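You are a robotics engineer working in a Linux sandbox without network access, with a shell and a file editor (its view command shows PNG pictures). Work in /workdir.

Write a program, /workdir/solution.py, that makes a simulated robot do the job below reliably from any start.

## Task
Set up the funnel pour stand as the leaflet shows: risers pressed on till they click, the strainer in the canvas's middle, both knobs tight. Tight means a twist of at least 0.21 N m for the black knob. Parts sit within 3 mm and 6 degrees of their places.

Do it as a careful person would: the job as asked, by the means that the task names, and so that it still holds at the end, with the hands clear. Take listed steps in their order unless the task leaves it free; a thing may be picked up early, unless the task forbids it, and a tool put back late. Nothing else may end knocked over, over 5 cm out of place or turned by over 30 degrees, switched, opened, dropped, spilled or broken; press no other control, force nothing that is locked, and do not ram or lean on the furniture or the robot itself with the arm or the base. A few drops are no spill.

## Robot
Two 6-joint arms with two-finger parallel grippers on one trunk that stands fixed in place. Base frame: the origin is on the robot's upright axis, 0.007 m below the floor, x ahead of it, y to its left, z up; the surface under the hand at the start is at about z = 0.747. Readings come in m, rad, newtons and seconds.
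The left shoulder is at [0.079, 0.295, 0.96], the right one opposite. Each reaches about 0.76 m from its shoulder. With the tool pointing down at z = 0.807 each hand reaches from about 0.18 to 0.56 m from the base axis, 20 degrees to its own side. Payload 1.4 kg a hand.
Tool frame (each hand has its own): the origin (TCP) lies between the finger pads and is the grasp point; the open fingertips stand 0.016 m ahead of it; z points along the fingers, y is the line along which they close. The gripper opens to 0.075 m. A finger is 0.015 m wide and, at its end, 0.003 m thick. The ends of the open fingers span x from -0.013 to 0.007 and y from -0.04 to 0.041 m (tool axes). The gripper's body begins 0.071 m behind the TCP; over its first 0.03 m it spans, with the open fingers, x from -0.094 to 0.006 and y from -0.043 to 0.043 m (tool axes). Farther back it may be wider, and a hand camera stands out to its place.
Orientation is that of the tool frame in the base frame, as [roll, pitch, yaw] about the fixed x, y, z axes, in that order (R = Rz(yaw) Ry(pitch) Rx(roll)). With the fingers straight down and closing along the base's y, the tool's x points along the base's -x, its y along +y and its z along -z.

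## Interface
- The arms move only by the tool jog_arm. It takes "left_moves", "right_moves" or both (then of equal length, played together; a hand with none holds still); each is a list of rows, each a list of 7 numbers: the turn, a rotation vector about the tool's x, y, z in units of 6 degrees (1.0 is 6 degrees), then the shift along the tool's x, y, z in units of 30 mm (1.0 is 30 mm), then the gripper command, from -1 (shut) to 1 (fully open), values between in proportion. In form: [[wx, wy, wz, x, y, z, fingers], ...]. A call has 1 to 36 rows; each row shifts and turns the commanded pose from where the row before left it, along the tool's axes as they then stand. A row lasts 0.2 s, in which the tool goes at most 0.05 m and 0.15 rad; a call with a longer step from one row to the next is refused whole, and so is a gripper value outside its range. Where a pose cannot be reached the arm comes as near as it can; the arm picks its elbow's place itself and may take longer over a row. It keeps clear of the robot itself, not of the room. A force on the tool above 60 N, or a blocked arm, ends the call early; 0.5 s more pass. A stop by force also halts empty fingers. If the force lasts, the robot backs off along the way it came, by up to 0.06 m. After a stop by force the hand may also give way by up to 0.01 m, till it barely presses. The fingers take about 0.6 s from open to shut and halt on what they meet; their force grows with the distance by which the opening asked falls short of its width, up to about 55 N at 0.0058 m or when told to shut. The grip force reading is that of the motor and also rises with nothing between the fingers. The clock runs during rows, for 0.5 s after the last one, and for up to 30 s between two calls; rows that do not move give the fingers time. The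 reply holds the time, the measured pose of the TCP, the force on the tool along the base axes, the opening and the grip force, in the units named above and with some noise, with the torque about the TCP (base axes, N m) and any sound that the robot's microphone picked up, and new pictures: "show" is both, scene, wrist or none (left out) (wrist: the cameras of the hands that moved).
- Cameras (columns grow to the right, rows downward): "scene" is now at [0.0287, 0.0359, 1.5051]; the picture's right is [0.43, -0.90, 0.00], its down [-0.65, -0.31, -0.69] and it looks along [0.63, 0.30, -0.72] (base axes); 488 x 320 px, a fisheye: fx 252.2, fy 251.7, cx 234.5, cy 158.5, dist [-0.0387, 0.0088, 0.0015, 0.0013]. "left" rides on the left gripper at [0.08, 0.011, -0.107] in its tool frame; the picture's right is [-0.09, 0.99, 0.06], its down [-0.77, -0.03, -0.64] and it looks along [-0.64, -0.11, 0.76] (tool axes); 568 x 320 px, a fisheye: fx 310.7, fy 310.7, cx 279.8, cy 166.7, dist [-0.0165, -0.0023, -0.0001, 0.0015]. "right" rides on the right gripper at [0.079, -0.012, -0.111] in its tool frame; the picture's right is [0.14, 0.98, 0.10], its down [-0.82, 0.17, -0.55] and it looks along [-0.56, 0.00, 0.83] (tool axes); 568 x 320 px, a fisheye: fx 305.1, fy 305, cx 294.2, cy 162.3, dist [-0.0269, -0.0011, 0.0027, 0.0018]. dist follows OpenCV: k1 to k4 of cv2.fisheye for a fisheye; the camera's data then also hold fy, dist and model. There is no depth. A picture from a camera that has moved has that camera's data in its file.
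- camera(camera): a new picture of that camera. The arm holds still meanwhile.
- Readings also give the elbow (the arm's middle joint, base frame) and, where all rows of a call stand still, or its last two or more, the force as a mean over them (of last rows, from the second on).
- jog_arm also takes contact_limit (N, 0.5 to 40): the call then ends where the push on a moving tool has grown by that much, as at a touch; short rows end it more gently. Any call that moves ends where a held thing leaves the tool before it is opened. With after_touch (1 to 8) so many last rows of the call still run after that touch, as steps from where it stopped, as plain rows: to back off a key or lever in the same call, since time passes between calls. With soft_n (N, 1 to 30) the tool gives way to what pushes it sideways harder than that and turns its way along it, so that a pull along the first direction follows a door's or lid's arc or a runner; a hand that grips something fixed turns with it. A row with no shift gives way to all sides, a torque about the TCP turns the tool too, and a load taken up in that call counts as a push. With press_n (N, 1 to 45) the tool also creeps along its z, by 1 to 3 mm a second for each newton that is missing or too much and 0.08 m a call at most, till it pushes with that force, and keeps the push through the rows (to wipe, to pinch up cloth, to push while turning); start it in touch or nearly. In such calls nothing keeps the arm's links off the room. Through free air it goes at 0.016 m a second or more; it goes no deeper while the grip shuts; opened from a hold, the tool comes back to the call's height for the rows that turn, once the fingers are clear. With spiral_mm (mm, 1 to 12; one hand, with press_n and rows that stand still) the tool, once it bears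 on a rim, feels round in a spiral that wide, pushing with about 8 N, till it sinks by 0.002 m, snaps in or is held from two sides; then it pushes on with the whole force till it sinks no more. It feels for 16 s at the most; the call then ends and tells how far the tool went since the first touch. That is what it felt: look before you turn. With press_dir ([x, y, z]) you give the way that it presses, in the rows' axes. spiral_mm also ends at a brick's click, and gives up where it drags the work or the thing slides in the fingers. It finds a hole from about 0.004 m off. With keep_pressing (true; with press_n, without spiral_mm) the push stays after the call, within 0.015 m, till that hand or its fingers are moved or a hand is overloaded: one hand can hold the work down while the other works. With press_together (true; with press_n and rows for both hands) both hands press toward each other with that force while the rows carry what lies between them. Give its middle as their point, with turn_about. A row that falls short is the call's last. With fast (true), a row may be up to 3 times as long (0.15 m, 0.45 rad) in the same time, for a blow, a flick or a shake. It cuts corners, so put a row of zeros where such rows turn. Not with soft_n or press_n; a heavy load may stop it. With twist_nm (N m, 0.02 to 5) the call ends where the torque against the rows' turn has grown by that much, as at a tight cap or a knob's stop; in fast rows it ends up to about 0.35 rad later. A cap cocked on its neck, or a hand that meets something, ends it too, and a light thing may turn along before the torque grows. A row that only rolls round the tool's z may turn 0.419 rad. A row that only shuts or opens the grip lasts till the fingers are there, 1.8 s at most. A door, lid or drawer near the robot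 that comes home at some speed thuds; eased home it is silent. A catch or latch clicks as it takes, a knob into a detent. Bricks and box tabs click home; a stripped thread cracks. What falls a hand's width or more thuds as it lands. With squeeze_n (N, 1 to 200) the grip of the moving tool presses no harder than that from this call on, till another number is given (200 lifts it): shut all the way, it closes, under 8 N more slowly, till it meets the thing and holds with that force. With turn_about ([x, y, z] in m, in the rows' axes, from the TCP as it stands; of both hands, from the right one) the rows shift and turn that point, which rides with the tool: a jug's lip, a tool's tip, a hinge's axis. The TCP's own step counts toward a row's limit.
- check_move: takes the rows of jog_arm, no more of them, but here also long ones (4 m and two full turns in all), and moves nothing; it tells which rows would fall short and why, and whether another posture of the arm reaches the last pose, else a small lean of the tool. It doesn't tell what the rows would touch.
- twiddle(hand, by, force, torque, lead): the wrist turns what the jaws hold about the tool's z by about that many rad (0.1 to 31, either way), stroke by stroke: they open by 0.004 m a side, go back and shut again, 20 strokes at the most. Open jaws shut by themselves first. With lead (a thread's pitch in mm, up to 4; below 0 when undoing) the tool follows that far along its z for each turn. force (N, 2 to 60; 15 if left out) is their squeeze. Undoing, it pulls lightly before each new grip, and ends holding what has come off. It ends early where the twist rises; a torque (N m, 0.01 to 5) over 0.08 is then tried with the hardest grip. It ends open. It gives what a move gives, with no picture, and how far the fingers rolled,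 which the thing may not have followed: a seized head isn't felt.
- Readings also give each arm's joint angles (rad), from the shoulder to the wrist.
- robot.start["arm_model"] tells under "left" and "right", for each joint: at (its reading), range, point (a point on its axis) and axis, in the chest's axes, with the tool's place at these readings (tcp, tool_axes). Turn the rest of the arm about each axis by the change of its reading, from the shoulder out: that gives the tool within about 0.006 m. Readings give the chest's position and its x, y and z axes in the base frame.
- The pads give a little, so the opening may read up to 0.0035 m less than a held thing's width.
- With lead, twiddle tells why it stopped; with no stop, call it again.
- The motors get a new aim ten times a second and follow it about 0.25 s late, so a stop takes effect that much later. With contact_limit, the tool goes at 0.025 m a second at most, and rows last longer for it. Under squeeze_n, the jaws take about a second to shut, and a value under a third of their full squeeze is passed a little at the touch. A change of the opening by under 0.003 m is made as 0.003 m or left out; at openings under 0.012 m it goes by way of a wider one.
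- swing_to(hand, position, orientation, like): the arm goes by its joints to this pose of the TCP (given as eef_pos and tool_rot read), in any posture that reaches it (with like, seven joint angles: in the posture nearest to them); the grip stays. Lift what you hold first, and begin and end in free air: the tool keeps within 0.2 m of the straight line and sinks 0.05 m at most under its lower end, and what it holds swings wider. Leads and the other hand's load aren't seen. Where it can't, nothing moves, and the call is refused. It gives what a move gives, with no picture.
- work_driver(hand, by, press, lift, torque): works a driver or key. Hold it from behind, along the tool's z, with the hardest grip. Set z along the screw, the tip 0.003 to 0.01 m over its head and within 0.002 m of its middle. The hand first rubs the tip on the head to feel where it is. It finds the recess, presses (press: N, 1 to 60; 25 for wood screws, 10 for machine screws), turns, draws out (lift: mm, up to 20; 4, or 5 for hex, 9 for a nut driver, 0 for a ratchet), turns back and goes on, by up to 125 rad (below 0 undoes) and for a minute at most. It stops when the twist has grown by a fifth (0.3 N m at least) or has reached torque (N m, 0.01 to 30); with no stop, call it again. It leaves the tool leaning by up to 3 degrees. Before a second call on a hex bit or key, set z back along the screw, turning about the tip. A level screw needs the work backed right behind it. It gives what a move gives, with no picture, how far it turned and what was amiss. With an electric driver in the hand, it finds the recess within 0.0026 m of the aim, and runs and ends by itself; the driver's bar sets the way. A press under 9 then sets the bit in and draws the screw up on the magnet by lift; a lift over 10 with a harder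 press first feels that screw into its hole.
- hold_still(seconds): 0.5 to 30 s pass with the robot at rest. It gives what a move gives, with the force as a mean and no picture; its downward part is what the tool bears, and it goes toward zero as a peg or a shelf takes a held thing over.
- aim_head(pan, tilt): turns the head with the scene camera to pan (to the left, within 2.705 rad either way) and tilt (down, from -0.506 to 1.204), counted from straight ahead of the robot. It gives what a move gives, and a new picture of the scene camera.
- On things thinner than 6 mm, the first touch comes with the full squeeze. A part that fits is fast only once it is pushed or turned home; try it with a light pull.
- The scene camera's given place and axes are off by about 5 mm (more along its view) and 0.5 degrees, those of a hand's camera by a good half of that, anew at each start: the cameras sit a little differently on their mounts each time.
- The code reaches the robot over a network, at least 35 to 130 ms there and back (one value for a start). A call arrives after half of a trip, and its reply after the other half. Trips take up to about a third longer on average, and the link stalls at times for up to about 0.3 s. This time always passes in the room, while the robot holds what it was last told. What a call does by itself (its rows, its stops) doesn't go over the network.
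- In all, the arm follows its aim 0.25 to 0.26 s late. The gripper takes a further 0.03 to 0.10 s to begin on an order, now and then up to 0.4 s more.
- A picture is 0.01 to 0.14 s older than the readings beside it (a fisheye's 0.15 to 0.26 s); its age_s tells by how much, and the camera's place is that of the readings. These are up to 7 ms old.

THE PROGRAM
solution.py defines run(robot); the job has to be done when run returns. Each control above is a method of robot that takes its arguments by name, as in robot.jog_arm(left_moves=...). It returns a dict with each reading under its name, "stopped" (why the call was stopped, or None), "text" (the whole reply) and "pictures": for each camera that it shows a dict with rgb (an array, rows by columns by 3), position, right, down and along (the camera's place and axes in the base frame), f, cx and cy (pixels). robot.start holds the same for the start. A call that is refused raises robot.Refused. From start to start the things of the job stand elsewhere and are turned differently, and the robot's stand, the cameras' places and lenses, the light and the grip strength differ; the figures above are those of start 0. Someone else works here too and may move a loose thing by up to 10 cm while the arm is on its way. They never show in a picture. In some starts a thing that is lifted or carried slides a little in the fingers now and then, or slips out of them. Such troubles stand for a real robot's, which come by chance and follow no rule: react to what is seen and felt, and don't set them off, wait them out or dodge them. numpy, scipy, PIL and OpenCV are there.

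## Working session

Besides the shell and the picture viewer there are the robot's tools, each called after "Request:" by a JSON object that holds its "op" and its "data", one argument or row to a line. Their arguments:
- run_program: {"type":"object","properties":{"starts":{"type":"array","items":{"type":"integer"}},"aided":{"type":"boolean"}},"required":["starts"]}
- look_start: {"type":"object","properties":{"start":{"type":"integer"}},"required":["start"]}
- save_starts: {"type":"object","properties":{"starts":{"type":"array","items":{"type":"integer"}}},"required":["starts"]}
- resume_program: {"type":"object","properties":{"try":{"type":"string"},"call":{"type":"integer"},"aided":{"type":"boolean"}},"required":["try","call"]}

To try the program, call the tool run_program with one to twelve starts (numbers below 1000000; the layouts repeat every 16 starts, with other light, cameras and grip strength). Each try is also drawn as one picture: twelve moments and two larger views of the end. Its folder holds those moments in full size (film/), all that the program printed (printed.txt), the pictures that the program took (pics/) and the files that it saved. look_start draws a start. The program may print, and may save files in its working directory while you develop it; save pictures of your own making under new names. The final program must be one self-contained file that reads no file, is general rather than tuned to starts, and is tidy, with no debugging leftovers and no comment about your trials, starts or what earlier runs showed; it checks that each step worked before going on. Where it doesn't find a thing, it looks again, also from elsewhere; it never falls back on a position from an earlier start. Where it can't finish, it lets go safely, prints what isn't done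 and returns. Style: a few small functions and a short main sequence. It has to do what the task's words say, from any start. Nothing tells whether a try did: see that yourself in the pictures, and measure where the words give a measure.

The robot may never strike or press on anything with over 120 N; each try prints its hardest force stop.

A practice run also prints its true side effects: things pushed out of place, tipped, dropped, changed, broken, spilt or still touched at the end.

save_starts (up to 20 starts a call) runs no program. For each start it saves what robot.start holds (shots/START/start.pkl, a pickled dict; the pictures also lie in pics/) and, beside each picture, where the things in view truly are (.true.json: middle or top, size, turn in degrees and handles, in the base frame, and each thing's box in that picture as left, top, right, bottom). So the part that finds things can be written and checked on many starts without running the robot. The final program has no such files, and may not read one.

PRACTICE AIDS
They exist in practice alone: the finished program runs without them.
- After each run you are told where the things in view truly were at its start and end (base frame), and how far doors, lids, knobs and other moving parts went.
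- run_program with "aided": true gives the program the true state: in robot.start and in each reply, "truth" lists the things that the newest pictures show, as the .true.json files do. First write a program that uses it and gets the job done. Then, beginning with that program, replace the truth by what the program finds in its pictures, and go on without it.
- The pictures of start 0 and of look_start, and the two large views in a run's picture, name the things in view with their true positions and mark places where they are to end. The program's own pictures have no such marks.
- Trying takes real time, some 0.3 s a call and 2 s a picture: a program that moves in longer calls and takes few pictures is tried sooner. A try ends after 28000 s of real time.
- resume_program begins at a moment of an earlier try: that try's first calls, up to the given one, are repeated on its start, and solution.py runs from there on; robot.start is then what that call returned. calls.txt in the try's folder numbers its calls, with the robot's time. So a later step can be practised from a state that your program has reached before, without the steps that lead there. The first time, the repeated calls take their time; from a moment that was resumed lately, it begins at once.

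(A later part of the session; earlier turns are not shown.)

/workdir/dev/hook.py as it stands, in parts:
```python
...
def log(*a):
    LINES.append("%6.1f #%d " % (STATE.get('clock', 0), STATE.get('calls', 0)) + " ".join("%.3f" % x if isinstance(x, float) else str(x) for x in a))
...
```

```bash
cd /workdir; cat > dev/L.sh <<'E'
#!/bin/bash
# L.sh run/start pattern [tail]
grep -E "$2" /workdir/runs/${1/\//_start}/log.txt | cut -c8- | tr -s ' ' | sed 's/array//g; s/\[ /[/g' | cut -c1-${4:-190} | tail -${3:-40}
E
chmod +x dev/L.sh; dev/L.sh 020/1 "locate|plan|calib" 6; echo; dev/L.sh 020/2 "locate|plan|calib|anchor|felt|push|>" 24; echo; dev/L.sh 020/7 "plan|felt|push|>|END" 24
```

```text
#54 locate riser 0.110 0.265 (([-0.16, -0.99, -3.18, -80.04, -238.49, 514.48]), ([0., 0., 1.]))
#59 locate riser 0.020 0.314 (([1.99, 10.88, -3.73, -0.92, -3.39, 356.06]), ([-0.99, 0.14, -0. ]))
#59 locate riser 0.110 0.314 (([1.99, 10.88, -3.73, -0.92, -3.39, 356.06]), ([-0.99, 0.14, -0. ]))
#62 locate riser 0.020 0.414 (([-4.1 , 17.24, -1.62, -0.4 , -0.96, 368.76]), ([-0.99, 0.12, -0. ]))
#62 plan riser take [inf inf] put [0. 2.32] total inf spot 0 arm 0 grip 0 inf [-0.7 0.09 -0.71] [0.08 -0.7 0.71] [0.5 -0.04 0.76]
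#62 line 1065, in run / line 1095, in main / line 997, in bring / line 926, in plan <run_path>.Trouble: no hand can bring the riser to its place

#25 calibrated [0.1 -0.05 0.45 0.55 0.28 0.42 -0.65 -0.67 0.18 -0.81 -1.2 -0.2 -0.37 -0.44 0.73 -0.37 0.87 0.07 0.84 1.11 0.25 -0.02] 0.468 [0.59 0.04 0.75]
#28 SNAP calibrated
#30 locate riser 0.020 0.610 (([26.85, 1.31, -0.85, -5.44, -0.5 , -3069.48]), ([-1. , -0.07, 0. ]))
#30 plan riser take [0.1 inf] put [12.51 0.03] total 20.183 spot 19 arm 0 grip 38 0.099 [-0. -0. -1.] [-0. 0. -1.] [0.48 -0.16 0.77]
#57 locate riser 0.020 0.634 (([-11.16, -21.29, 2.3 , -0.58, 4.94, -39.62]), ([-0.85, 0.53, 0. ]))
#57 plan riser take [0.06 1.87] put [12.51 0.03] total 15.681 spot 0 arm 1 grip 23 2.399 [0.67 -0.42 -0.61] [0.45 0.42 -0.79] [0.55 0.08 0.78]
#70 anchor 0.634 [-1.75 0.46 -0.37 -3.96 -1.28 -1.24] line [-0.69 -3.04 42.33 -22.88 37.08 1.21] TRUE [40.5 42.4 53.5] tilt 3 yaw 65
#73 anchor 0.621 [0.17 -0.68 0.17 1.5 -0.3 1.53] line [-1.38 1.28 22.37 -2.35 16.61 -5.31] TRUE [44.5 42.6 31.5] tilt 2 yaw 65
#76 anchor 0.625 [-0.27 0.74 -0.62 3.62 0.33 -0.22] line [1.47 -0.74 24.83 -0.06 1.6 -2.34] TRUE [42.6 40.5 33.5] tilt 2 yaw 65
#80 felt 0.026 TRUE [42.6 40.5 35.5] tilt 3 yaw 65
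#83 felt 0.027 TRUE [42.6 40.5 35.5] tilt 3 yaw 65
#86 felt 0.026 TRUE [44.5 43.6 34.5] tilt 3 yaw 65
#89 felt 0.026 TRUE [43.5 42.5 34.5] tilt 3 yaw 65
#92 felt 0.024 TRUE [44.5 44.6 32.5] tilt 3 yaw 65
#94 push 6 [-0.14 -1.77 21.27 5.76 19.65 -18.79]
#95 push 12 [-0.77 -3.44 16.19 -17.5 43.81 -25.86]
#96 push 20 [-1.84 -3.52 5.79 -68. 95.89 -27.28]
#97 push 28 [-5.37 -3.43 -4.94 -81.47 130.53 -28.51]
#98 push 36 [-7.45 -3.7 -12.66 -116.75 172.18 -30.62]
#99 > jog_arm stops so far: 1 | stopped in row 4 (left hand): the arm was blocked (hand on something outside); the commanded pose is now the measured one
#100 > swing_to stops so far: 1
#100 line 1065, in run / line 1096, in main / line 1022, in press_riser / line 661, in push / line 594, in jog <run_path>.Trouble: stopped in row 4 (left hand): the arm was blocked (hand on 

#30 plan riser take [0. inf] put [8.05 inf] total 16.615 spot 13 arm 0 grip 9 0.151 [0.09 0.37 -0.92] [0.79 0. -0.61] [0.4 -0.44 0.77]
#52 plan riser take [0. inf] put [8.05 inf] total 8.312 spot 0 arm 0 grip 14 0.263 [0.48 -0.13 -0.87] [0.29 0.41 -0.87] [0.61 -0.1 0.77]
#78 felt 0.001 TRUE [42.7 41.6 9.5] tilt 2 yaw -42
#79 push 6 [-0.12 0.6 0.34 4.01 -0.32 -1.24]
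#80 > jog_arm heard: snap
#80 push 12 [-1.38 0.03 -2.32 -5.58 6.78 -2.49]
#85 END TRUE [41.7 41.8 8.5] tilt 0 yaw -42
#87 plan riser take [0.01 inf] put [8.5 12.66] total 17.479 spot 13 arm 0 grip 9 0.564 [-0. 0.38 -0.92] [0.79 0. -0.61] [0.4 -0.44 0.77]
#108 plan riser take [0. inf] put [8.5 12.66] total 8.766 spot 0 arm 0 grip 14 0.265 [0.49 0.07 -0.87] [0.46 0.22 -0.86] [0.6 -0.01 0.77]
#135 felt 0.001 TRUE [-41.6 42.7 9.5] tilt 1 yaw -83
#136 push 6 [1.61 -0.65 0.02 -0.05 -1.52 2.01]
#137 > jog_arm heard: snap
#137 push 12 [0.36 -1.17 -2.53 -4.35 4.23 2.09]
#142 END TRUE [-41.6 42.7 8.5] tilt 0 yaw -83
#144 plan riser take [inf inf] put [0. 12.48] total inf spot 0 arm 0 grip 0 inf [-0.23 0.67 -0.71] [0.13 -0.7 0.71] [0.53 -0.11 0.76]
#144 line 1065, in run / line 1095, in main / line 997, in bring / line 926, in plan <run_path>.Trouble: no hand can bring the riser to its place
```

View /workdir/runs/020_start2/film.png

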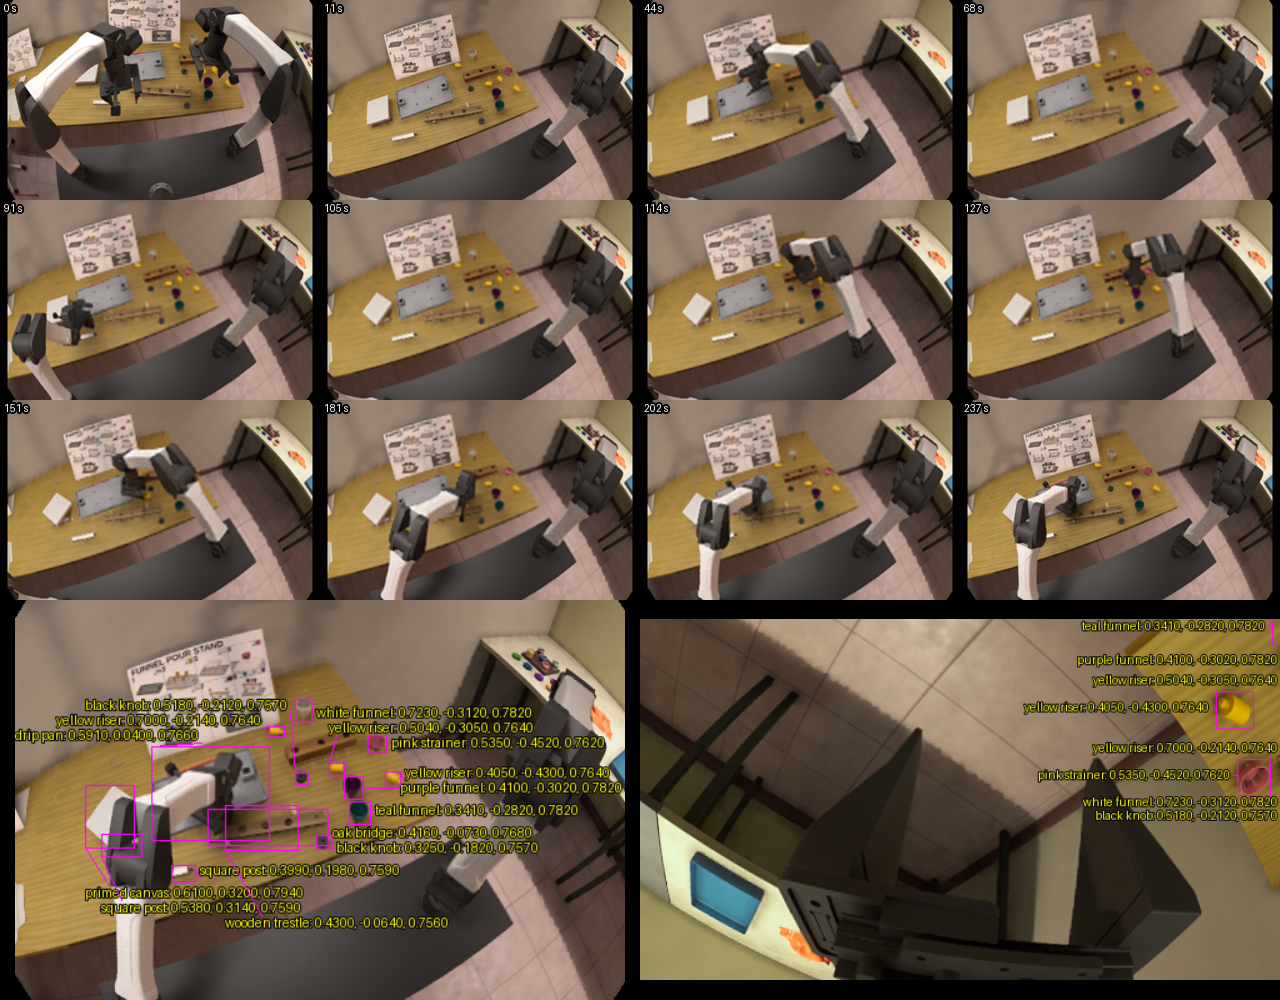

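```bash
cd /workdir && wc -l src/* dev/* && cat src/a_geom.py src/b_view.py
```

```text
     151 src/a_geom.py
     213 src/b_view.py
     144 src/c_models.py
     178 src/d_arm.py
     185 src/e_bench.py
      56 src/f_plan.py
      61 src/g_hands.py
      39 src/h_steps.py
       3 dev/L.sh
      10 dev/a5.py
       7 dev/a6.py
     121 dev/armdata.pkl
    1575 dev/armdata2.pkl
      11 dev/armdata2.py
      32 dev/armfit.py
      23 dev/armfit2.py
      29 dev/armfit3.py
      98 dev/base0.py
       4 dev/build.sh
       8 dev/check.py
      15 dev/crops.py
      14 dev/data.py
      15 dev/det.py
      16 dev/dl.py
      14 dev/e1.py
      22 dev/e10.py
      24 dev/e11.py
      15 dev/e12.py
      29 dev/e13.py
       7 dev/e14.py
      20 dev/e2.py
      42 dev/e3.py
      18 dev/e4.py
      16 dev/e5.py
      23 dev/e6.py
      27 dev/e7.py
      15 dev/e8.py
      13 dev/e9.py
      48 dev/fitfinger.py
      24 dev/fitpan.py
      24 dev/fitpan2.py
      30 dev/fitparts.py
      64 dev/hook.py
      25 dev/hyst.py
      16 dev/mont.py
       2 dev/par.sh
      28 dev/reach.py
    5614 dev/scenes.pkl
      16 dev/selfc.py
      24 dev/selfc2.py
      11 dev/show.py
      35 dev/sim.py
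       6 dev/tail.py
      69 dev/vz.py
      19 dev/why.py
    9348 total
import itertools

import cv2
import numpy as np
from scipy.ndimage import maximum_filter
from scipy.optimize import least_squares
from scipy.spatial import ConvexHull
from scipy.spatial.transform import Rotation

cv2.setNumThreads(1)
MM, DEG = 0.001, np.pi / 180
X, Y, Z = np.eye(3)
norm, inv = np.linalg.norm, np.linalg.inv


# ---------------------------------------------------------------- poses

def unit(v):
    return v / np.maximum(norm(v, axis=-1, keepdims=True), 1e-12)


def shift(*offset):
    T = np.eye(4)
    T[:3, 3] = np.ravel(offset)
    return T


def turn(rotvec):
    T = np.eye(4)
    T[:3, :3] = cv2.Rodrigues(np.asarray(rotvec, float))[0]
    return T


def spin(axis, angles):
    """Turns about one axis, for one angle or an array of them."""
    K = np.zeros((4, 4))
    K[:3, :3] = np.cross(np.eye(3), axis)
    angles = np.asarray(angles)[..., None, None]
    return np.eye(4) + np.sin(angles) * K + (1 - np.cos(angles)) * (K @ K)


def rotvec(T):
    R = T[:3, :3]
    if np.trace(R) > 2.9999:
        return np.array([R[2, 1] - R[1, 2], R[0, 2] - R[2, 0], R[1, 0] - R[0, 1]]) / 2
    return cv2.Rodrigues(np.ascontiguousarray(R))[0].ravel()


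def frame(x, y, z, origin=(0, 0, 0)):
    return np.vstack([np.column_stack([x, y, z, origin]), [0, 0, 0, 1]])


def apply(T, points):
    return points @ np.swapaxes(T[..., :3, :3], -1, -2) + (T[:3, 3] if T.ndim == 2 else T[..., None, :3, 3])


def nudged(T, step):
    """T shifted by step[:3] and turned about its own origin by step[3:], both in the outer axes."""
    out = turn(step[3:]) @ T
    out[:3, 3] = T[:3, 3] + step[:3]
    return out


def gap(A, B):
    """The step that nudges A onto B."""
    return np.concatenate([B[:3, 3] - A[:3, 3], rotvec(B[:3, :3] @ A[:3, :3].T)])


def angle(a, b):
    return np.arccos(np.clip(unit(a) @ unit(b), -1, 1))


# ---------------------------------------------------------------- shapes (given in mm)

def box(x, y, z):
    """Corners of a box; each argument is a (low, high) pair or a half width."""
    spans = [(-s, s) if np.isscalar(s) else s for s in (x, y, z)]
    return np.array(list(itertools.product(*spans)), float)


def ring(radius, z, x=0.0, y=0.0, sides=24):
    a = (np.arange(sides) + 0.5) * 2 * np.pi / sides
    return np.column_stack([x + radius * np.cos(a), y + radius * np.sin(a), np.full(sides, z)])


def hole(radius, z, facing=Z, **where):
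    rim = ring(radius, z, **where)
    return np.vstack([rim, rim[:1]]), facing


def lathe(*profile, **where):
    return np.vstack([ring(radius, z, **where) for radius, z in profile])


class Shape:
    """A union of convex pieces. Marks are lines (points, outward normal) on it; open shells hide nothing."""

    def __init__(self, pieces, marks=(), shells=(), step=4.0):
        self.pieces, self.marks, self.planes, edges = pieces, marks, [], []
        for points in [*pieces, *shells]:
            hull = ConvexHull(points)
            self.planes.append(np.unique(hull.equations.round(4), axis=0) * [1, 1, 1, MM])
            normals = hull.equations[:, :3]
            for face, (corners, others) in enumerate(zip(hull.simplices, hull.neighbors)):
                for k, other in enumerate(others):
                    if other > face and normals[face] @ normals[other] < 0.99999:
                        a, b = points[np.delete(corners, k)]
                        edges.append((a, b, normals[face], normals[other], normals[face] @ normals[other] < 0.6))
        del self.planes[len(pieces):]
        for line, normal in marks:
            edges += [(a, b, normal, normal, True) for a, b in zip(line, line[1:])]
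        rows = []
        for a, b, first, second, sharp in edges:
            n = int(np.ceil(norm(b - a) / step - 0.01))
            rows += [[*(a + (b - a) * (i + 0.5) / n) * MM, *(b - a) / n * MM, *first, *second, sharp] for i in range(n)]
        self.points, self.tangents, self.first, self.second, sharp = np.hsplit(np.array(rows), [3, 6, 9, 12])
        self.sharp = sharp[:, 0] > 0
        self.corners = np.vstack([*pieces, *shells, *(line for line, _ in marks)]) * MM
        self.centre = (self.corners.max(axis=0) + self.corners.min(axis=0)) / 2
        self.half = np.ptp(self.corners, axis=0) / 2
        self.radius = norm(self.corners - self.centre, axis=1).max()

    def distance(self, points):
        """Roughly how far each point lies outside."""
        return np.min([(points @ p[:, :3].T + p[:, 3]).max(axis=1) for p in self.planes], axis=0)

    def hides(self, points, eye, grow=-0.3 * MM):
        hidden = np.zeros(len(points), bool)
        near = norm(np.cross(unit(points - eye), self.centre - eye), axis=1) < self.radius + 2 * MM
        for p in self.planes if near.any() else ():
            rate = (eye - points[near]) @ p[:, :3].T + 1e-12
            t = (grow - points[near] @ p[:, :3].T - p[:, 3]) / rate
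            hidden[near] |= np.where(rate < 0, t, 0).max(axis=1, initial=0) < np.where(rate > 0, t, 1).min(axis=1, initial=1)
        return hidden

    def facing(self, eye):
        first, second = (((eye - self.points) * n).sum(axis=1) > 0 for n in (self.first, self.second))
        return np.flatnonzero((first != second) | (self.sharp & first))

    def outline(self, eye):
        """Indices of the edge samples that show from a place."""
        index = self.facing(eye)
        return index[~self.hides(self.points[index], eye)]




def joined(parts):
    """One shape made of several (shape, pose)."""
    pieces = [apply(pose, piece * MM) / MM for shape, pose in parts for piece in shape.pieces]
    return Shape(pieces, [(apply(pose, line * MM) / MM, pose[:3, :3] @ normal) for shape, pose in parts for line, normal in shape.marks])
# ---------------------------------------------------------------- pictures

RESTING = [0.01, 0.01, 0.004, 0.012, 0.012, 0.2]  # how far a thing on the table may differ from a guess
OPPONENT = np.array([[0.33, 0.33, 0.33], [1.0, -1.0, 0.0], [0.4, 0.4, -0.8]], np.float32)


def gradients(rgb):
    smooth, level = cv2.GaussianBlur(rgb, (0, 0), 0.8), cv2.GaussianBlur(rgb, (0, 0), 5) + 20
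    return [cv2.transform(cv2.Sobel(smooth, -1, a, 1 - a, scale=0.125) / level, OPPONENT) for a in (1, 0)]


def edginess(gx, gy, nx, ny):
    """From 0 to 1: how clearly the gradients show an edge across a normal."""
    across, along = (np.sqrt(np.einsum("ijk,ijk->ij", g, g)) for g in (gx * nx + gy * ny, gx * ny - gy * nx))
    strength = np.maximum(across - 0.7 * along, 0)
    return strength / (strength + 0.03)


def tint(rgb):
    """Redness, yellowness and brightness, as logarithms."""
    r, g, b = np.moveaxis(np.log(rgb + 12), -1, 0)
    return np.stack([r - g, (r + g) / 2 - b, np.max([r, g, b], axis=0)], axis=-1)


class View:
    """One picture, with its lens, the camera's pose and the things (shape, pose) that may block it."""

    def __init__(self, picture):
        self.rgb = np.ascontiguousarray(picture["rgb"][..., :3], np.float32)
        self.size = np.array(self.rgb.shape[1::-1])
        self.focal = np.array([picture["f"], picture.get("fy", picture["f"])])
        self.centre = np.array([picture["cx"], picture["cy"]])
        self.lens = np.r_[np.asarray(picture["dist"])[::-1], 1.0]
        self.pose = frame(picture["right"], picture["down"], picture["along"], picture["position"])
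        self.blockers, self.others = [], []
        self.gradients = gradients(self.rgb)

    def pixels(self, local):
        r = np.maximum(np.hypot(local[..., 0], local[..., 1]), 1e-9)
        theta = np.minimum(np.arctan2(r, local[..., 2]), 1.5)
        return local[..., :2] * (theta * np.polyval(self.lens, theta ** 2) / r)[..., None] * self.focal + self.centre

    def project(self, points):
        return self.pixels(apply(inv(self.pose), points))

    def rays(self, pixels):
        flat = (np.asarray(pixels, float) - self.centre) / self.focal
        theta = bent = norm(flat, axis=-1, keepdims=True)
        for _ in range(5):
            theta = bent / np.polyval(self.lens, theta ** 2)
        return np.concatenate([unit(flat) * np.sin(theta), np.cos(theta)], axis=-1) @ self.pose[:3, :3].T

    def on_level(self, pixels, z):
        rays = self.rays(pixels)
        return self.pose[:3, 3] + rays * (z - self.pose[2, 3]) / np.minimum(rays[..., 2:], -1e-3)

    def sample(self, image, pixels):
        grid = np.asarray(pixels, np.float32)
        out = cv2.remap(image, grid.reshape(len(grid), -1, 2), None, cv2.INTER_LINEAR, borderMode=cv2.BORDER_REPLICATE)
        return out.reshape(grid.shape[:-1] + image.shape[2:])

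    def shows(self, points):
        uv = self.project(points)
        clear = ((uv > 3) & (uv < self.size - 4)).all(axis=1) & (norm((uv - self.centre) / self.focal, axis=1) < 0.98)
        for shape, pose in self.blockers + self.others:
            back = inv(pose)
            clear[clear] = ~shape.hides(apply(back, points[clear]), apply(back, self.pose[:3, 3]), 1.0 * MM)
        return clear

    def outline(self, shape, pose):
        """The shape's visible edge samples: own points, pixels, normals in the picture and lengths."""
        index = shape.outline(apply(inv(pose), self.pose[:3, 3]))
        index = index[self.shows(apply(pose, shape.points[index]))]
        points, half = shape.points[index], shape.tangents[index] / 2
        a, uv, b = self.project(apply(pose, np.array([points - half, points, points + half])))
        return points, uv, unit(b - a) @ [[0, 1], [-1, 0]], np.minimum(norm(b - a, axis=1), 6)

    def edginess(self, pixels, normals):
        """Edginess across each sample's normal, at pixels given as samples by places."""
        return edginess(*(self.sample(g, pixels) for g in self.gradients), *normals.T.astype(np.float32)[..., None, None])


class Edges:
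    """The edges that a picture offers near a shape's outline, and how a pose agrees with them."""

    def __init__(self, view, shape, pose, reach):
        self.view = view
        self.points, self.uv, self.normals, self.length = view.outline(shape, pose)
        steps = np.arange(-reach - 1, reach + 2)
        e = np.zeros((0, len(steps)))
        if len(self.uv):
            e = view.edginess(self.uv[:, None] + self.normals[:, None] * steps[:, None], self.normals)
        before, here, after = e[:, :-2], e[:, 1:-1], e[:, 2:]
        self.strength = np.where((here >= before) & (here > after), np.maximum(here - 0.12, 0), 0)
        self.offsets = steps[1:-1] + np.clip((after - before) / (4 * here - 2 * before - 2 * after + 1e-6), -0.5, 0.5)

    def travel(self, local_pose):
        return ((self.view.pixels(apply(local_pose, self.points)) - self.uv) * self.normals).sum(axis=1)

    def match(self, travel, width):
        """For each sample: how far off its likeliest edge lies (pixels), and that edge's weight."""
        miss = self.offsets - travel[:, None]
        weight = self.strength * np.exp(-0.5 * (miss / width) ** 2)
        rows, best = np.arange(len(miss)), weight.argmax(axis=1)
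        return miss[rows, best], weight[rows, best]


def fit(views, shape, pose, slack, prior=None, widths=(5, 2.5, 1.3)):
    """Fits a shape's edges to pictures. slack is the prior pose's uncertainty (three shifts, three turns).

    Returns the pose, a score from 0 to 1 and the information matrix that the pictures gave."""
    prior = pose if prior is None else prior
    stiffness = np.diag(1 / np.square(slack))
    for width in widths:
        found = [Edges(view, shape, pose, int(2 * width + 2)) for view in views]
        for _ in range(4):
            info, pull, score, total = np.zeros((6, 6)), np.zeros(6), 0.0, 10.0
            trials = [pose] + [nudged(pose, 1e-5 * e) for e in np.eye(6)]
            for edges in found:
                back = inv(edges.view.pose)
                travel = np.array([edges.travel(back @ T) for T in trials])
                slope = (travel[1:] - travel[0]) / 1e-5
                miss, weight = edges.match(travel[0], width)
                weighted = slope * weight * edges.length / (6 * width ** 2)
                info, pull = info + weighted @ slope.T, pull + weighted @ miss
                score, total = score + weight @ edges.length, total + edges.length.sum()
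            pose = nudged(pose, np.linalg.solve(info + stiffness, pull + stiffness @ gap(pose, prior)))
    return pose, score / total, info


def slide(view, shape, pose, reach, count=1):
    """The best shifts of the shape's outline over the picture, as turns about the camera."""
    _, uv, normals, length = view.outline(shape, pose)
    if len(uv) < 8:
        return [np.eye(4)]
    keep = slice(None, None, 1 + len(uv) // 200)
    uv, normals, length = uv[keep], normals[keep], length[keep]
    eye, rays = view.pose[:3, 3], view.rays(uv)
    middle = unit(rays.mean(axis=0))
    first = unit(np.cross(middle, view.pose[:3, 0]))
    axes = np.array([first, np.cross(middle, first)]) / view.focal[0]
    flow = np.stack([view.project(eye + rays + np.cross(axis, rays)) - uv for axis in axes], axis=1)
    steps = np.arange(-(reach // 2), reach // 2 + 1) * 2.0
    grid = np.stack(np.meshgrid(steps, steps), axis=-1).reshape(-1, 2)
    score = (length @ view.edginess(uv[:, None] + grid @ flow, normals)).reshape(len(steps), -1).astype(np.float32)
    peaks = np.where(score >= cv2.dilate(score, np.ones((5, 5))), score, 0).ravel()
    return [shift(eye) @ turn(grid[i] @ axes) @ shift(-eye) for i in np.argsort(-peaks)[:count]]




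def likeness(view, points, colour, table):
    """From 0 to 1: how much the picture at these points has a colour (low and high tints) and not the table's."""
    seen = tint(view.sample(view.rgb, view.project(points)))
    relative = seen - table[2] * Z
    alike = np.exp(-0.5 * (((relative - relative.clip(*colour)) / [0.08, 0.1, 0.15]) ** 2).sum(axis=-1))
    if colour is not WOOD:
        alike *= 1 - np.exp(-0.5 * (((seen - table) / [0.08, 0.1, 0.4]) ** 2).sum(axis=-1))
    return np.where(view.shows(points.reshape(-1, 3)).reshape(alike.shape), alike, 0.1).astype(np.float32)


def sweep(view, thing, poses, span, table):
    """Slides the thing's outline at each pose over a top view of the table. Returns the best matches as (score, pose)."""
    shape, eye = thing.kind.shape, view.pose[:3, 3]
    middle = np.r_[poses[0][:2, 3], apply(poses[0], shape.points)[:, 2].mean()]
    cell = max(0.8 * norm(middle - eye) / view.focal[0], shape.radius / 22)
    (nx, ny), rim = (np.array(span) / cell).astype(int), int(1.8 * shape.radius / cell)
    plane = middle + np.moveaxis(np.mgrid[-nx - rim:nx + rim + 1, -ny - rim:ny + rim + 1, 0:1][..., 0], 0, -1) * cell
    shown = view.shows(plane.reshape(-1, 3)).reshape(plane.shape[:2])
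    gy, gx = gradients(view.sample(cv2.GaussianBlur(view.rgb, (0, 0), 0.4 * cell * view.focal[0] / norm(middle - eye)), view.project(plane)))
    edges = [np.where(shown, edginess(gx, gy, *np.float32([np.sin(a), -np.cos(a)])), 0.2) for a in np.arange(12) * np.pi / 12]
    alike, scores = likeness(view, plane, thing.colour, table), []
    for pose in poses:
        index = shape.outline(apply(inv(pose), eye))
        ends = apply(pose, shape.points[index] + np.multiply.outer([-0.5, 0.5], shape.tangents[index])) - eye
        a, b = (ends * (middle[2] - eye[2]) / ends[..., 2:] + eye - middle)[..., :2] / cell
        length = np.cumsum(norm(b - a, axis=1))
        even = np.searchsorted(length, np.linspace(0, length[-1], 64))
        places, ways = ((a + b)[even] / 2).clip(-rim, rim), np.round(np.arctan2(*(b - a)[even].T[::-1]) * 12 / np.pi).astype(int) % 12
        inside = 0.55 * places[::4] + 0.45 * places.mean(axis=0)
        outline = sum(edges[k][i:i + 2 * nx + 1, j:j + 2 * ny + 1] for k, (i, j) in zip(ways, places.round().astype(int) + rim))
        colour = sum(alike[i:i + 2 * nx + 1, j:j + 2 * ny + 1] for i, j in inside.round().astype(int) + rim)
        scores.append(outline * np.sqrt(colour))
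    scores = np.array(scores)
    peaks = np.argwhere(scores >= np.maximum(maximum_filter(scores, 7, mode="wrap"), 0.7 * scores.max()))
    peaks = peaks[np.argsort(-scores[tuple(peaks.T)])[:5]]
    return [(scores[k, i, j], shift((i - nx) * cell, (j - ny) * cell, 0) @ poses[k]) for k, i, j in peaks]


def search(view, thing, centre, span):
    """The likeliest resting pose of a thing within span (x, y) of a point on the table, and its score."""
    kind, best = thing.kind, (0.0, None)
    around = centre + np.mgrid[-1:1:15j, -1:1:15j, 0:1].reshape(3, -1).T * (np.r_[span, 0] + kind.shape.radius)
    around = around[view.shows(around)]
    if len(around) < 10:
        return best
    table = np.median(tint(view.sample(view.rgb, view.project(around))), axis=0)
    matches = []
    for rest in kind.rests:
        yaws = np.arange(48 // kind.sides if abs(rest[2, 2]) > 0.99 else 48) * np.pi / 24
        odds = 1.0 if rest is kind.rests[0] else 0.88
        matches += [(odds * score, odds, pose) for score, pose in sweep(view, thing, shift(centre) @ spin(Z, yaws) @ rest, span, table)]
    for _, odds, start in sorted(matches, key=lambda match: -match[0])[:7]:
        pose, score, _ = fit([view], kind.shape, start, RESTING, widths=(3, 2, 1.3))
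        inside = apply(pose, 0.55 * kind.shape.points + 0.45 * kind.shape.points.mean(axis=0))
        best = max(best, (odds * score * np.sqrt(likeness(view, inside, thing.colour, table).mean()), pose), key=lambda found: found[0])
    return best


def track(view, shape, pose, slack, reach):
    """Fits a shape that lies within reach pixels of a pose; returns the new pose and its score."""
    starts = [np.eye(4)] + slide(view, shape, pose, reach, 2)
    return max((fit([view], shape, move @ pose, slack, pose)[:2] for move in starts), key=lambda found: found[1])
```

```bash
cd /workdir && cat src/c_models.py
```

```text
# ---------------------------------------------------------------- the robot's shape and joints

FINGER_OUTLINE = np.array([(6.0, 23.1, -63), (8.2, 22.3, -52.7), (7.6, 6.35, -12.9), (7.4, 1.8, 13.4),
                           (5.5, 0.05, 16.85), (-7.15, -0.45, 13.3), (-41.7, 1.2, -27.4)])
FINGER_TIP = np.array([(7, 0, 16), (7, 2, 16), (-7, 0, 15), (-7, 2, 15), (7, 2, -65), (7, 14, -65), (-74, 2, -65)])
FINGER_ROOT = np.array([(7.5, 1, -12), (7.5, 6, -12), (8, 23, -53), (8, 23, -70), (8, 3, -70), (-40, 3, -70)])
FINGERS = {side: Shape([piece * [1, side, 1] for piece in (FINGER_TIP, FINGER_ROOT)]) for side in (1, -1)}
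SLIDE = Shape([box((-94, -18), 58, (-90, -60)), box((-20, 8), (-60, 0), (-80, -61))])

# Balls (x, y, z, radius) that fill the moving parts, for keeping clear of things.
FINGER_BALLS = MM * np.array([(5, 1, 14, 2), (-5, 1, 13, 2), (3.5, 1, 4, 3.5), (-11, 1, 4, 3.5), (2, 2, -8, 5),
                              (-10, 2, -8, 5), (-20, 2, -8, 5), (0, 5, -22, 7), (-16, 4, -22, 6), (-31, 3, -22, 6),
                              (-2, 8, -38, 10), (-24, 7, -38, 9), (-44, 4, -38, 8), (-4, 12, -56, 12),
                              (-30, 11, -56, 11), (-58, 9, -56, 10), (-84, 6, -66, 10)])
HAND_BALLS = MM * np.array([(x, y, -80, 15) for x in (-79, -44, -9) for y in (-31, 0, 31)]
                           + [(-44, 0, z, 31) for z in (-110, -140, -170)]
                           + [(20, 0, -105, 14), (50, 0, -110, 14), (84, -12, -118, 16), (84, 12, -118, 16)])
WRIST_BALLS = MM * np.array([(0, 0, 0, 36), (-20, 0, 40, 34), (-45, 0, 74, 34)])
FOREARM_BALLS = MM * np.array([(-60, 0, z, 33) for z in (60, 110, 160, 205)])
TRUNK = Shape([box(172, 430, (700, 856))] + [lathe((85, 850), (85, 990), x=60, y=y, sides=12) for y in (-300, 300)], step=1000)

JOINT_LOW = np.array([-2.583, -1.535, 0.3, -1.535, 0.035, -2.059])
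JOINT_HIGH = np.array([3.019, 2.059, 3.054, 1.535, 3.106, 2.059])
UPRIGHT, DOWN = np.eye(4), turn(np.pi * Y)


def hand_blockers(tool, width):
    return [(SLIDE, tool)] + [(FINGERS[side], tool @ shift(side * width / 2 * Y)) for side in FINGERS]


def finger_outline(width):
    return Shape([], [((FINGER_OUTLINE + width / MM / 2 * Y) * [1, side, 1], X) for side in (1, -1)], step=2)


def links(side, q):
    """The poses of forearm, wrist and tool at joint angles q, for the right (side 1) or left (-1) arm."""
    q = np.moveaxis(q, -1, 0)
    shoulder = shift(0.06, -0.3 * side, 0.96) @ spin(Z, side * q[0]) @ shift(0.02 * X) @ spin(Y, q[1])
    forearm = shoulder @ shift(0.264 * Z) @ spin(Y, q[2])
    wrist = forearm @ shift(-0.06, 0, 0.245) @ spin(Y, q[3])
    roll = wrist @ shift(0.074 * Z) @ spin(X, side * (q[4] - np.pi / 2)) @ spin(Z, side * q[5])
    return forearm, wrist, roll @ shift(0.044, 0, 0.1663)


def joint_angles(side, tool):
    """The inverse of links. A pose out of reach gives an elbow angle below its limit."""
    R = tool[..., :3, :3]
    x, y, z = np.moveaxis(tool[..., :3, 3] - R @ [0.044, 0, 0.1663] - [0.06, -0.3 * side, 0.96], -1, 0)
    heading = np.arctan2(y, x)
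    R = spin(Z, -heading)[..., :3, :3] @ R
    pitch = np.arctan2(R[..., 0, 2], R[..., 2, 2]) % (2 * np.pi)
    yaw, roll = -np.arcsin(R[..., 1, 2].clip(-1, 1)), np.arctan2(R[..., 1, 0], R[..., 1, 1])
    out, up = np.hypot(x, y) - 0.02 - 0.074 * np.sin(pitch), z - 0.074 * np.cos(pitch)
    upper, fore = 0.264, np.hypot(0.06, 0.245)
    bend = np.arccos(((out ** 2 + up ** 2 - upper ** 2 - fore ** 2) / (2 * upper * fore)).clip(-1, 1))
    shoulder = np.arctan2(out, up) - np.arctan2(fore * np.sin(bend), upper + fore * np.cos(bend))
    elbow = bend + np.arctan2(0.06, 0.245)
    return np.stack([side * heading, shoulder, elbow, pitch - shoulder - elbow, np.pi / 2 + side * yaw, side * roll], -1)


def strain(q):
    """A cost that grows as joints near their limits."""
    room = np.minimum(q - JOINT_LOW, JOINT_HIGH - q)
    return np.where(room.min(axis=-1) > 0.05, 40 * (np.maximum(0.25 - room, 0) ** 2).sum(axis=-1), np.inf)


# ---------------------------------------------------------------- the kit

def grips(points, tilts, depth, leans=(0,)):
    """Tool poses in a part's frame that close along its y on a point, depth ahead of the TCP."""
    return np.array([shift(np.array(point) * MM) @ spin(X, lean * DEG) @ spin(Y, tilt * DEG) @ DOWN @ shift(-depth * MM * Z)
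                     for point in points for lean in leans for tilt in tilts])


def lying(tilt, height, middle):
    """A resting pose: the part's axis tilted, with the point at `middle` along it at `height`."""
    return shift(height * MM * Z) @ spin(Y, tilt * DEG) @ shift(-middle * MM * Z)


class Kind:
    """What is known of a sort of thing. `sides` counts its equal turns about its own z."""

    def __init__(self, shape, sides, rests=(UPRIGHT,), grips=None, squeeze=200):
        self.shape, self.sides, self.grips, self.squeeze = shape, sides, grips, squeeze
        self.spare = 0.016
        self.spins = self.turns = spin(Z, np.arange(sides) * 2 * np.pi / sides)
        self.rests, self.steady, self.drops = rests, rests[:1], self.spins
        self.body = self.detail = shape

    def width(self, grips):
        return np.ptp(apply(inv(grips), self.shape.corners)[..., 1], axis=-1)


ROUND = 24
PAN_FLOOR, POST_LENGTH, SPAN, PEG = 8.5, 126.0, 125.0, 42.0
PAN_FITTINGS = ([box((s * SPAN - 17, s * SPAN + 17), 17, (PAN_FLOOR, 34)) for s in (-1, 1)]
                + [lathe((4.05, PAN_FLOOR), (4.05, 18.2), x=a * PEG, y=b * PEG, sides=12) for a in (-1, 1) for b in (-1, 1)]
                + [box(60, (-95.4, -90.3), (11.6, 20))])
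SOCKET_MOUTHS = [hole(14.55, 34, x=s * SPAN, sides=4) for s in (-1, 1)]
PAN_RIM = np.vstack([lathe((10, 0), (12, 17), (11, 19), x=a * 142.3, y=b * 82.8, sides=16) for a in (-1, 1) for b in (-1, 1)])
PAN_DETAIL = Shape(PAN_FITTINGS, SOCKET_MOUTHS, step=3)
PAN_BODY = Shape([*PAN_FITTINGS, box(155, 95, (0, PAN_FLOOR))]
                 + [box(*span, (0, 20)) * [s, s, 1] for s in (-1, 1) for span in ((155, (89, 95)), ((149, 155), 95))])
PAN = Kind(Shape(PAN_FITTINGS, SOCKET_MOUTHS, [PAN_RIM], step=8), 1)
STAND = Kind(Shape([box(100, 30, (0, 4)), box(100, 22, (4, 36))], [hole(10, 36, x=x) for x in (-70, 0, 70)], step=8), 2)
LEAFLET = Kind(Shape([np.array([(x, y, z) for y in (-210, 210) for x, z in ((-67, 0), (67, 265), (67, 0))], float)], step=12), 1)
REST = Kind(Shape([box(35, 35, (0, 50))], step=6), 4)

RISER = Kind(Shape([lathe((15, 0), (15, 30)), lathe((6.7, 30), (6.7, 36.5), (3.8, 39))], [hole(4.5, 0, -Z)]), ROUND,
             [lying(90, 15, 19.5), UPRIGHT], np.concatenate([grips([(0, 0, 18)], np.arange(-135, 136, 7.5), 7),
                                                   shift(19.5 * MM * Z) @ spin(X, [-np.pi / 2, np.pi / 2]) @ shift(-8 * MM * Z)]))
KNOB = Kind(Shape([lathe((17.2, 4), (17.2, 16), sides=8), lathe((9, 0), (9, 4))], [hole(4.3, 16), hole(4.3, 0, -Z)]), 8,
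            [UPRIGHT], grips([(0, 0, 11.5)], np.arange(-67.5, 46, 7.5), 8), 25)
STRAINER = Kind(Shape([lathe((18.6, 0), (25.8, 24.5))]), ROUND,
                [UPRIGHT], grips([(0, 0, 24)], np.arange(-60, 46, 7.5), 5), 7)
FUNNEL = Kind(Shape([lathe((3.8, 0), (8.9, 16), (8.9, 25)), lathe((12.4, 25), (12.4, 27), (23, 51), (23, 66))]), ROUND,
              [UPRIGHT, lying(71, 14.3, 33), lying(180, 33, 33)], grips([(0, 0, 58)], np.arange(-120, 121, 7.5), 4), 12)
POST = Kind(Shape([box(10, 10, (0, POST_LENGTH)), lathe((3.7, POST_LENGTH), (3.7, 140), (2.6, 142), sides=12)], step=6), 4,
            [lying(90, 10, 71)], grips([(0, 0, 70), (0, 0, 100)], np.arange(-127.5, 128, 7.5), 9))
BRIDGE = Kind(Shape([box(145, 17.8, (0, 10))], [hole(4.5, 10, x=x) for x in (-SPAN, SPAN)]
                    + [hole(9.6, 10, x=x) for x in (-56, 0, 56)], step=8), 2,
              [shift(14 * MM * Z)], grips([(x, 0, 5) for x in (-28, 0, 28)], np.arange(-45, 46, 15), 8, (0, -15, 15)))
CANVAS_EDGE = [shift(x * MM, y * MM, 8.5 * MM) @ spin(Z, heading * DEG) @ spin(Y, np.pi / 2) @ spin(Z, roll * DEG)
               for x, y in ((-65, -12), (-65, 0), (-65, 12)) for heading in range(-30, 31, 15) for roll in (-90, 90)]
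CANVAS = Kind(Shape([box(75, 75, (0, 17))], step=8), 4, [shift(36 * MM * Z)], np.array(CANVAS_EDGE))
CANVAS.spins = np.array([side @ shift(-0.065, 0, 0.0085) @ spin(Y, dip * DEG) @ shift(0.065, 0, -0.0085)
                         for side in CANVAS.spins for dip in (10, 15, 20, 25)])
CANVAS.spare = 0.028
RISER.drops = np.array([side @ shift(abs(tilt) * 0.25 * MM * Z) @ spin(Y, tilt * DEG)
                        for side in RISER.spins for tilt in (0, -15, 15, -22.5, 22.5)])
PAN.body, PAN.detail = PAN_BODY, PAN_DETAIL
RISER.steady, FUNNEL.steady, BRIDGE.steady, CANVAS.steady = RISER.rests, FUNNEL.rests[1:2], [], []

# Colours: the lowest and highest redness, yellowness and brightness against the table.
WHITE, BLACK = ((-0.1, -0.1, -0.5), (0.16, 0.24, 2)), ((-0.1, -0.15, -3), (0.16, 0.2, -0.5))
YELLOW, WOOD = ((0.05, 1.0, -0.6), (0.4, 4, 2)), ((0.1, 0.2, -0.6), (0.5, 0.9, 0.5))
PINK, PURPLE = ((0.45, -0.2, -0.5), (1.1, 0.3, 1)), ((0.6, -1.2, -3), (2.0, -0.15, -0.2))
TEAL = (-2.5, -1.2, -3), (-0.5, -0.1, 0.2)
KIT = [("leaflet", LEAFLET, WHITE), ("drip pan", PAN, WHITE), ("canvas", CANVAS, WHITE), ("bridge", BRIDGE, WOOD),
       ("funnel stand", STAND, WOOD), ("strainer", STRAINER, PINK), ("purple funnel", FUNNEL, PURPLE),
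       ("teal funnel", FUNNEL, TEAL), *[("riser", RISER, YELLOW)] * 4, *[("post", POST, WHITE)] * 2,
       ("white funnel", FUNNEL, WHITE), *[("knob", KNOB, BLACK)] * 2]
```

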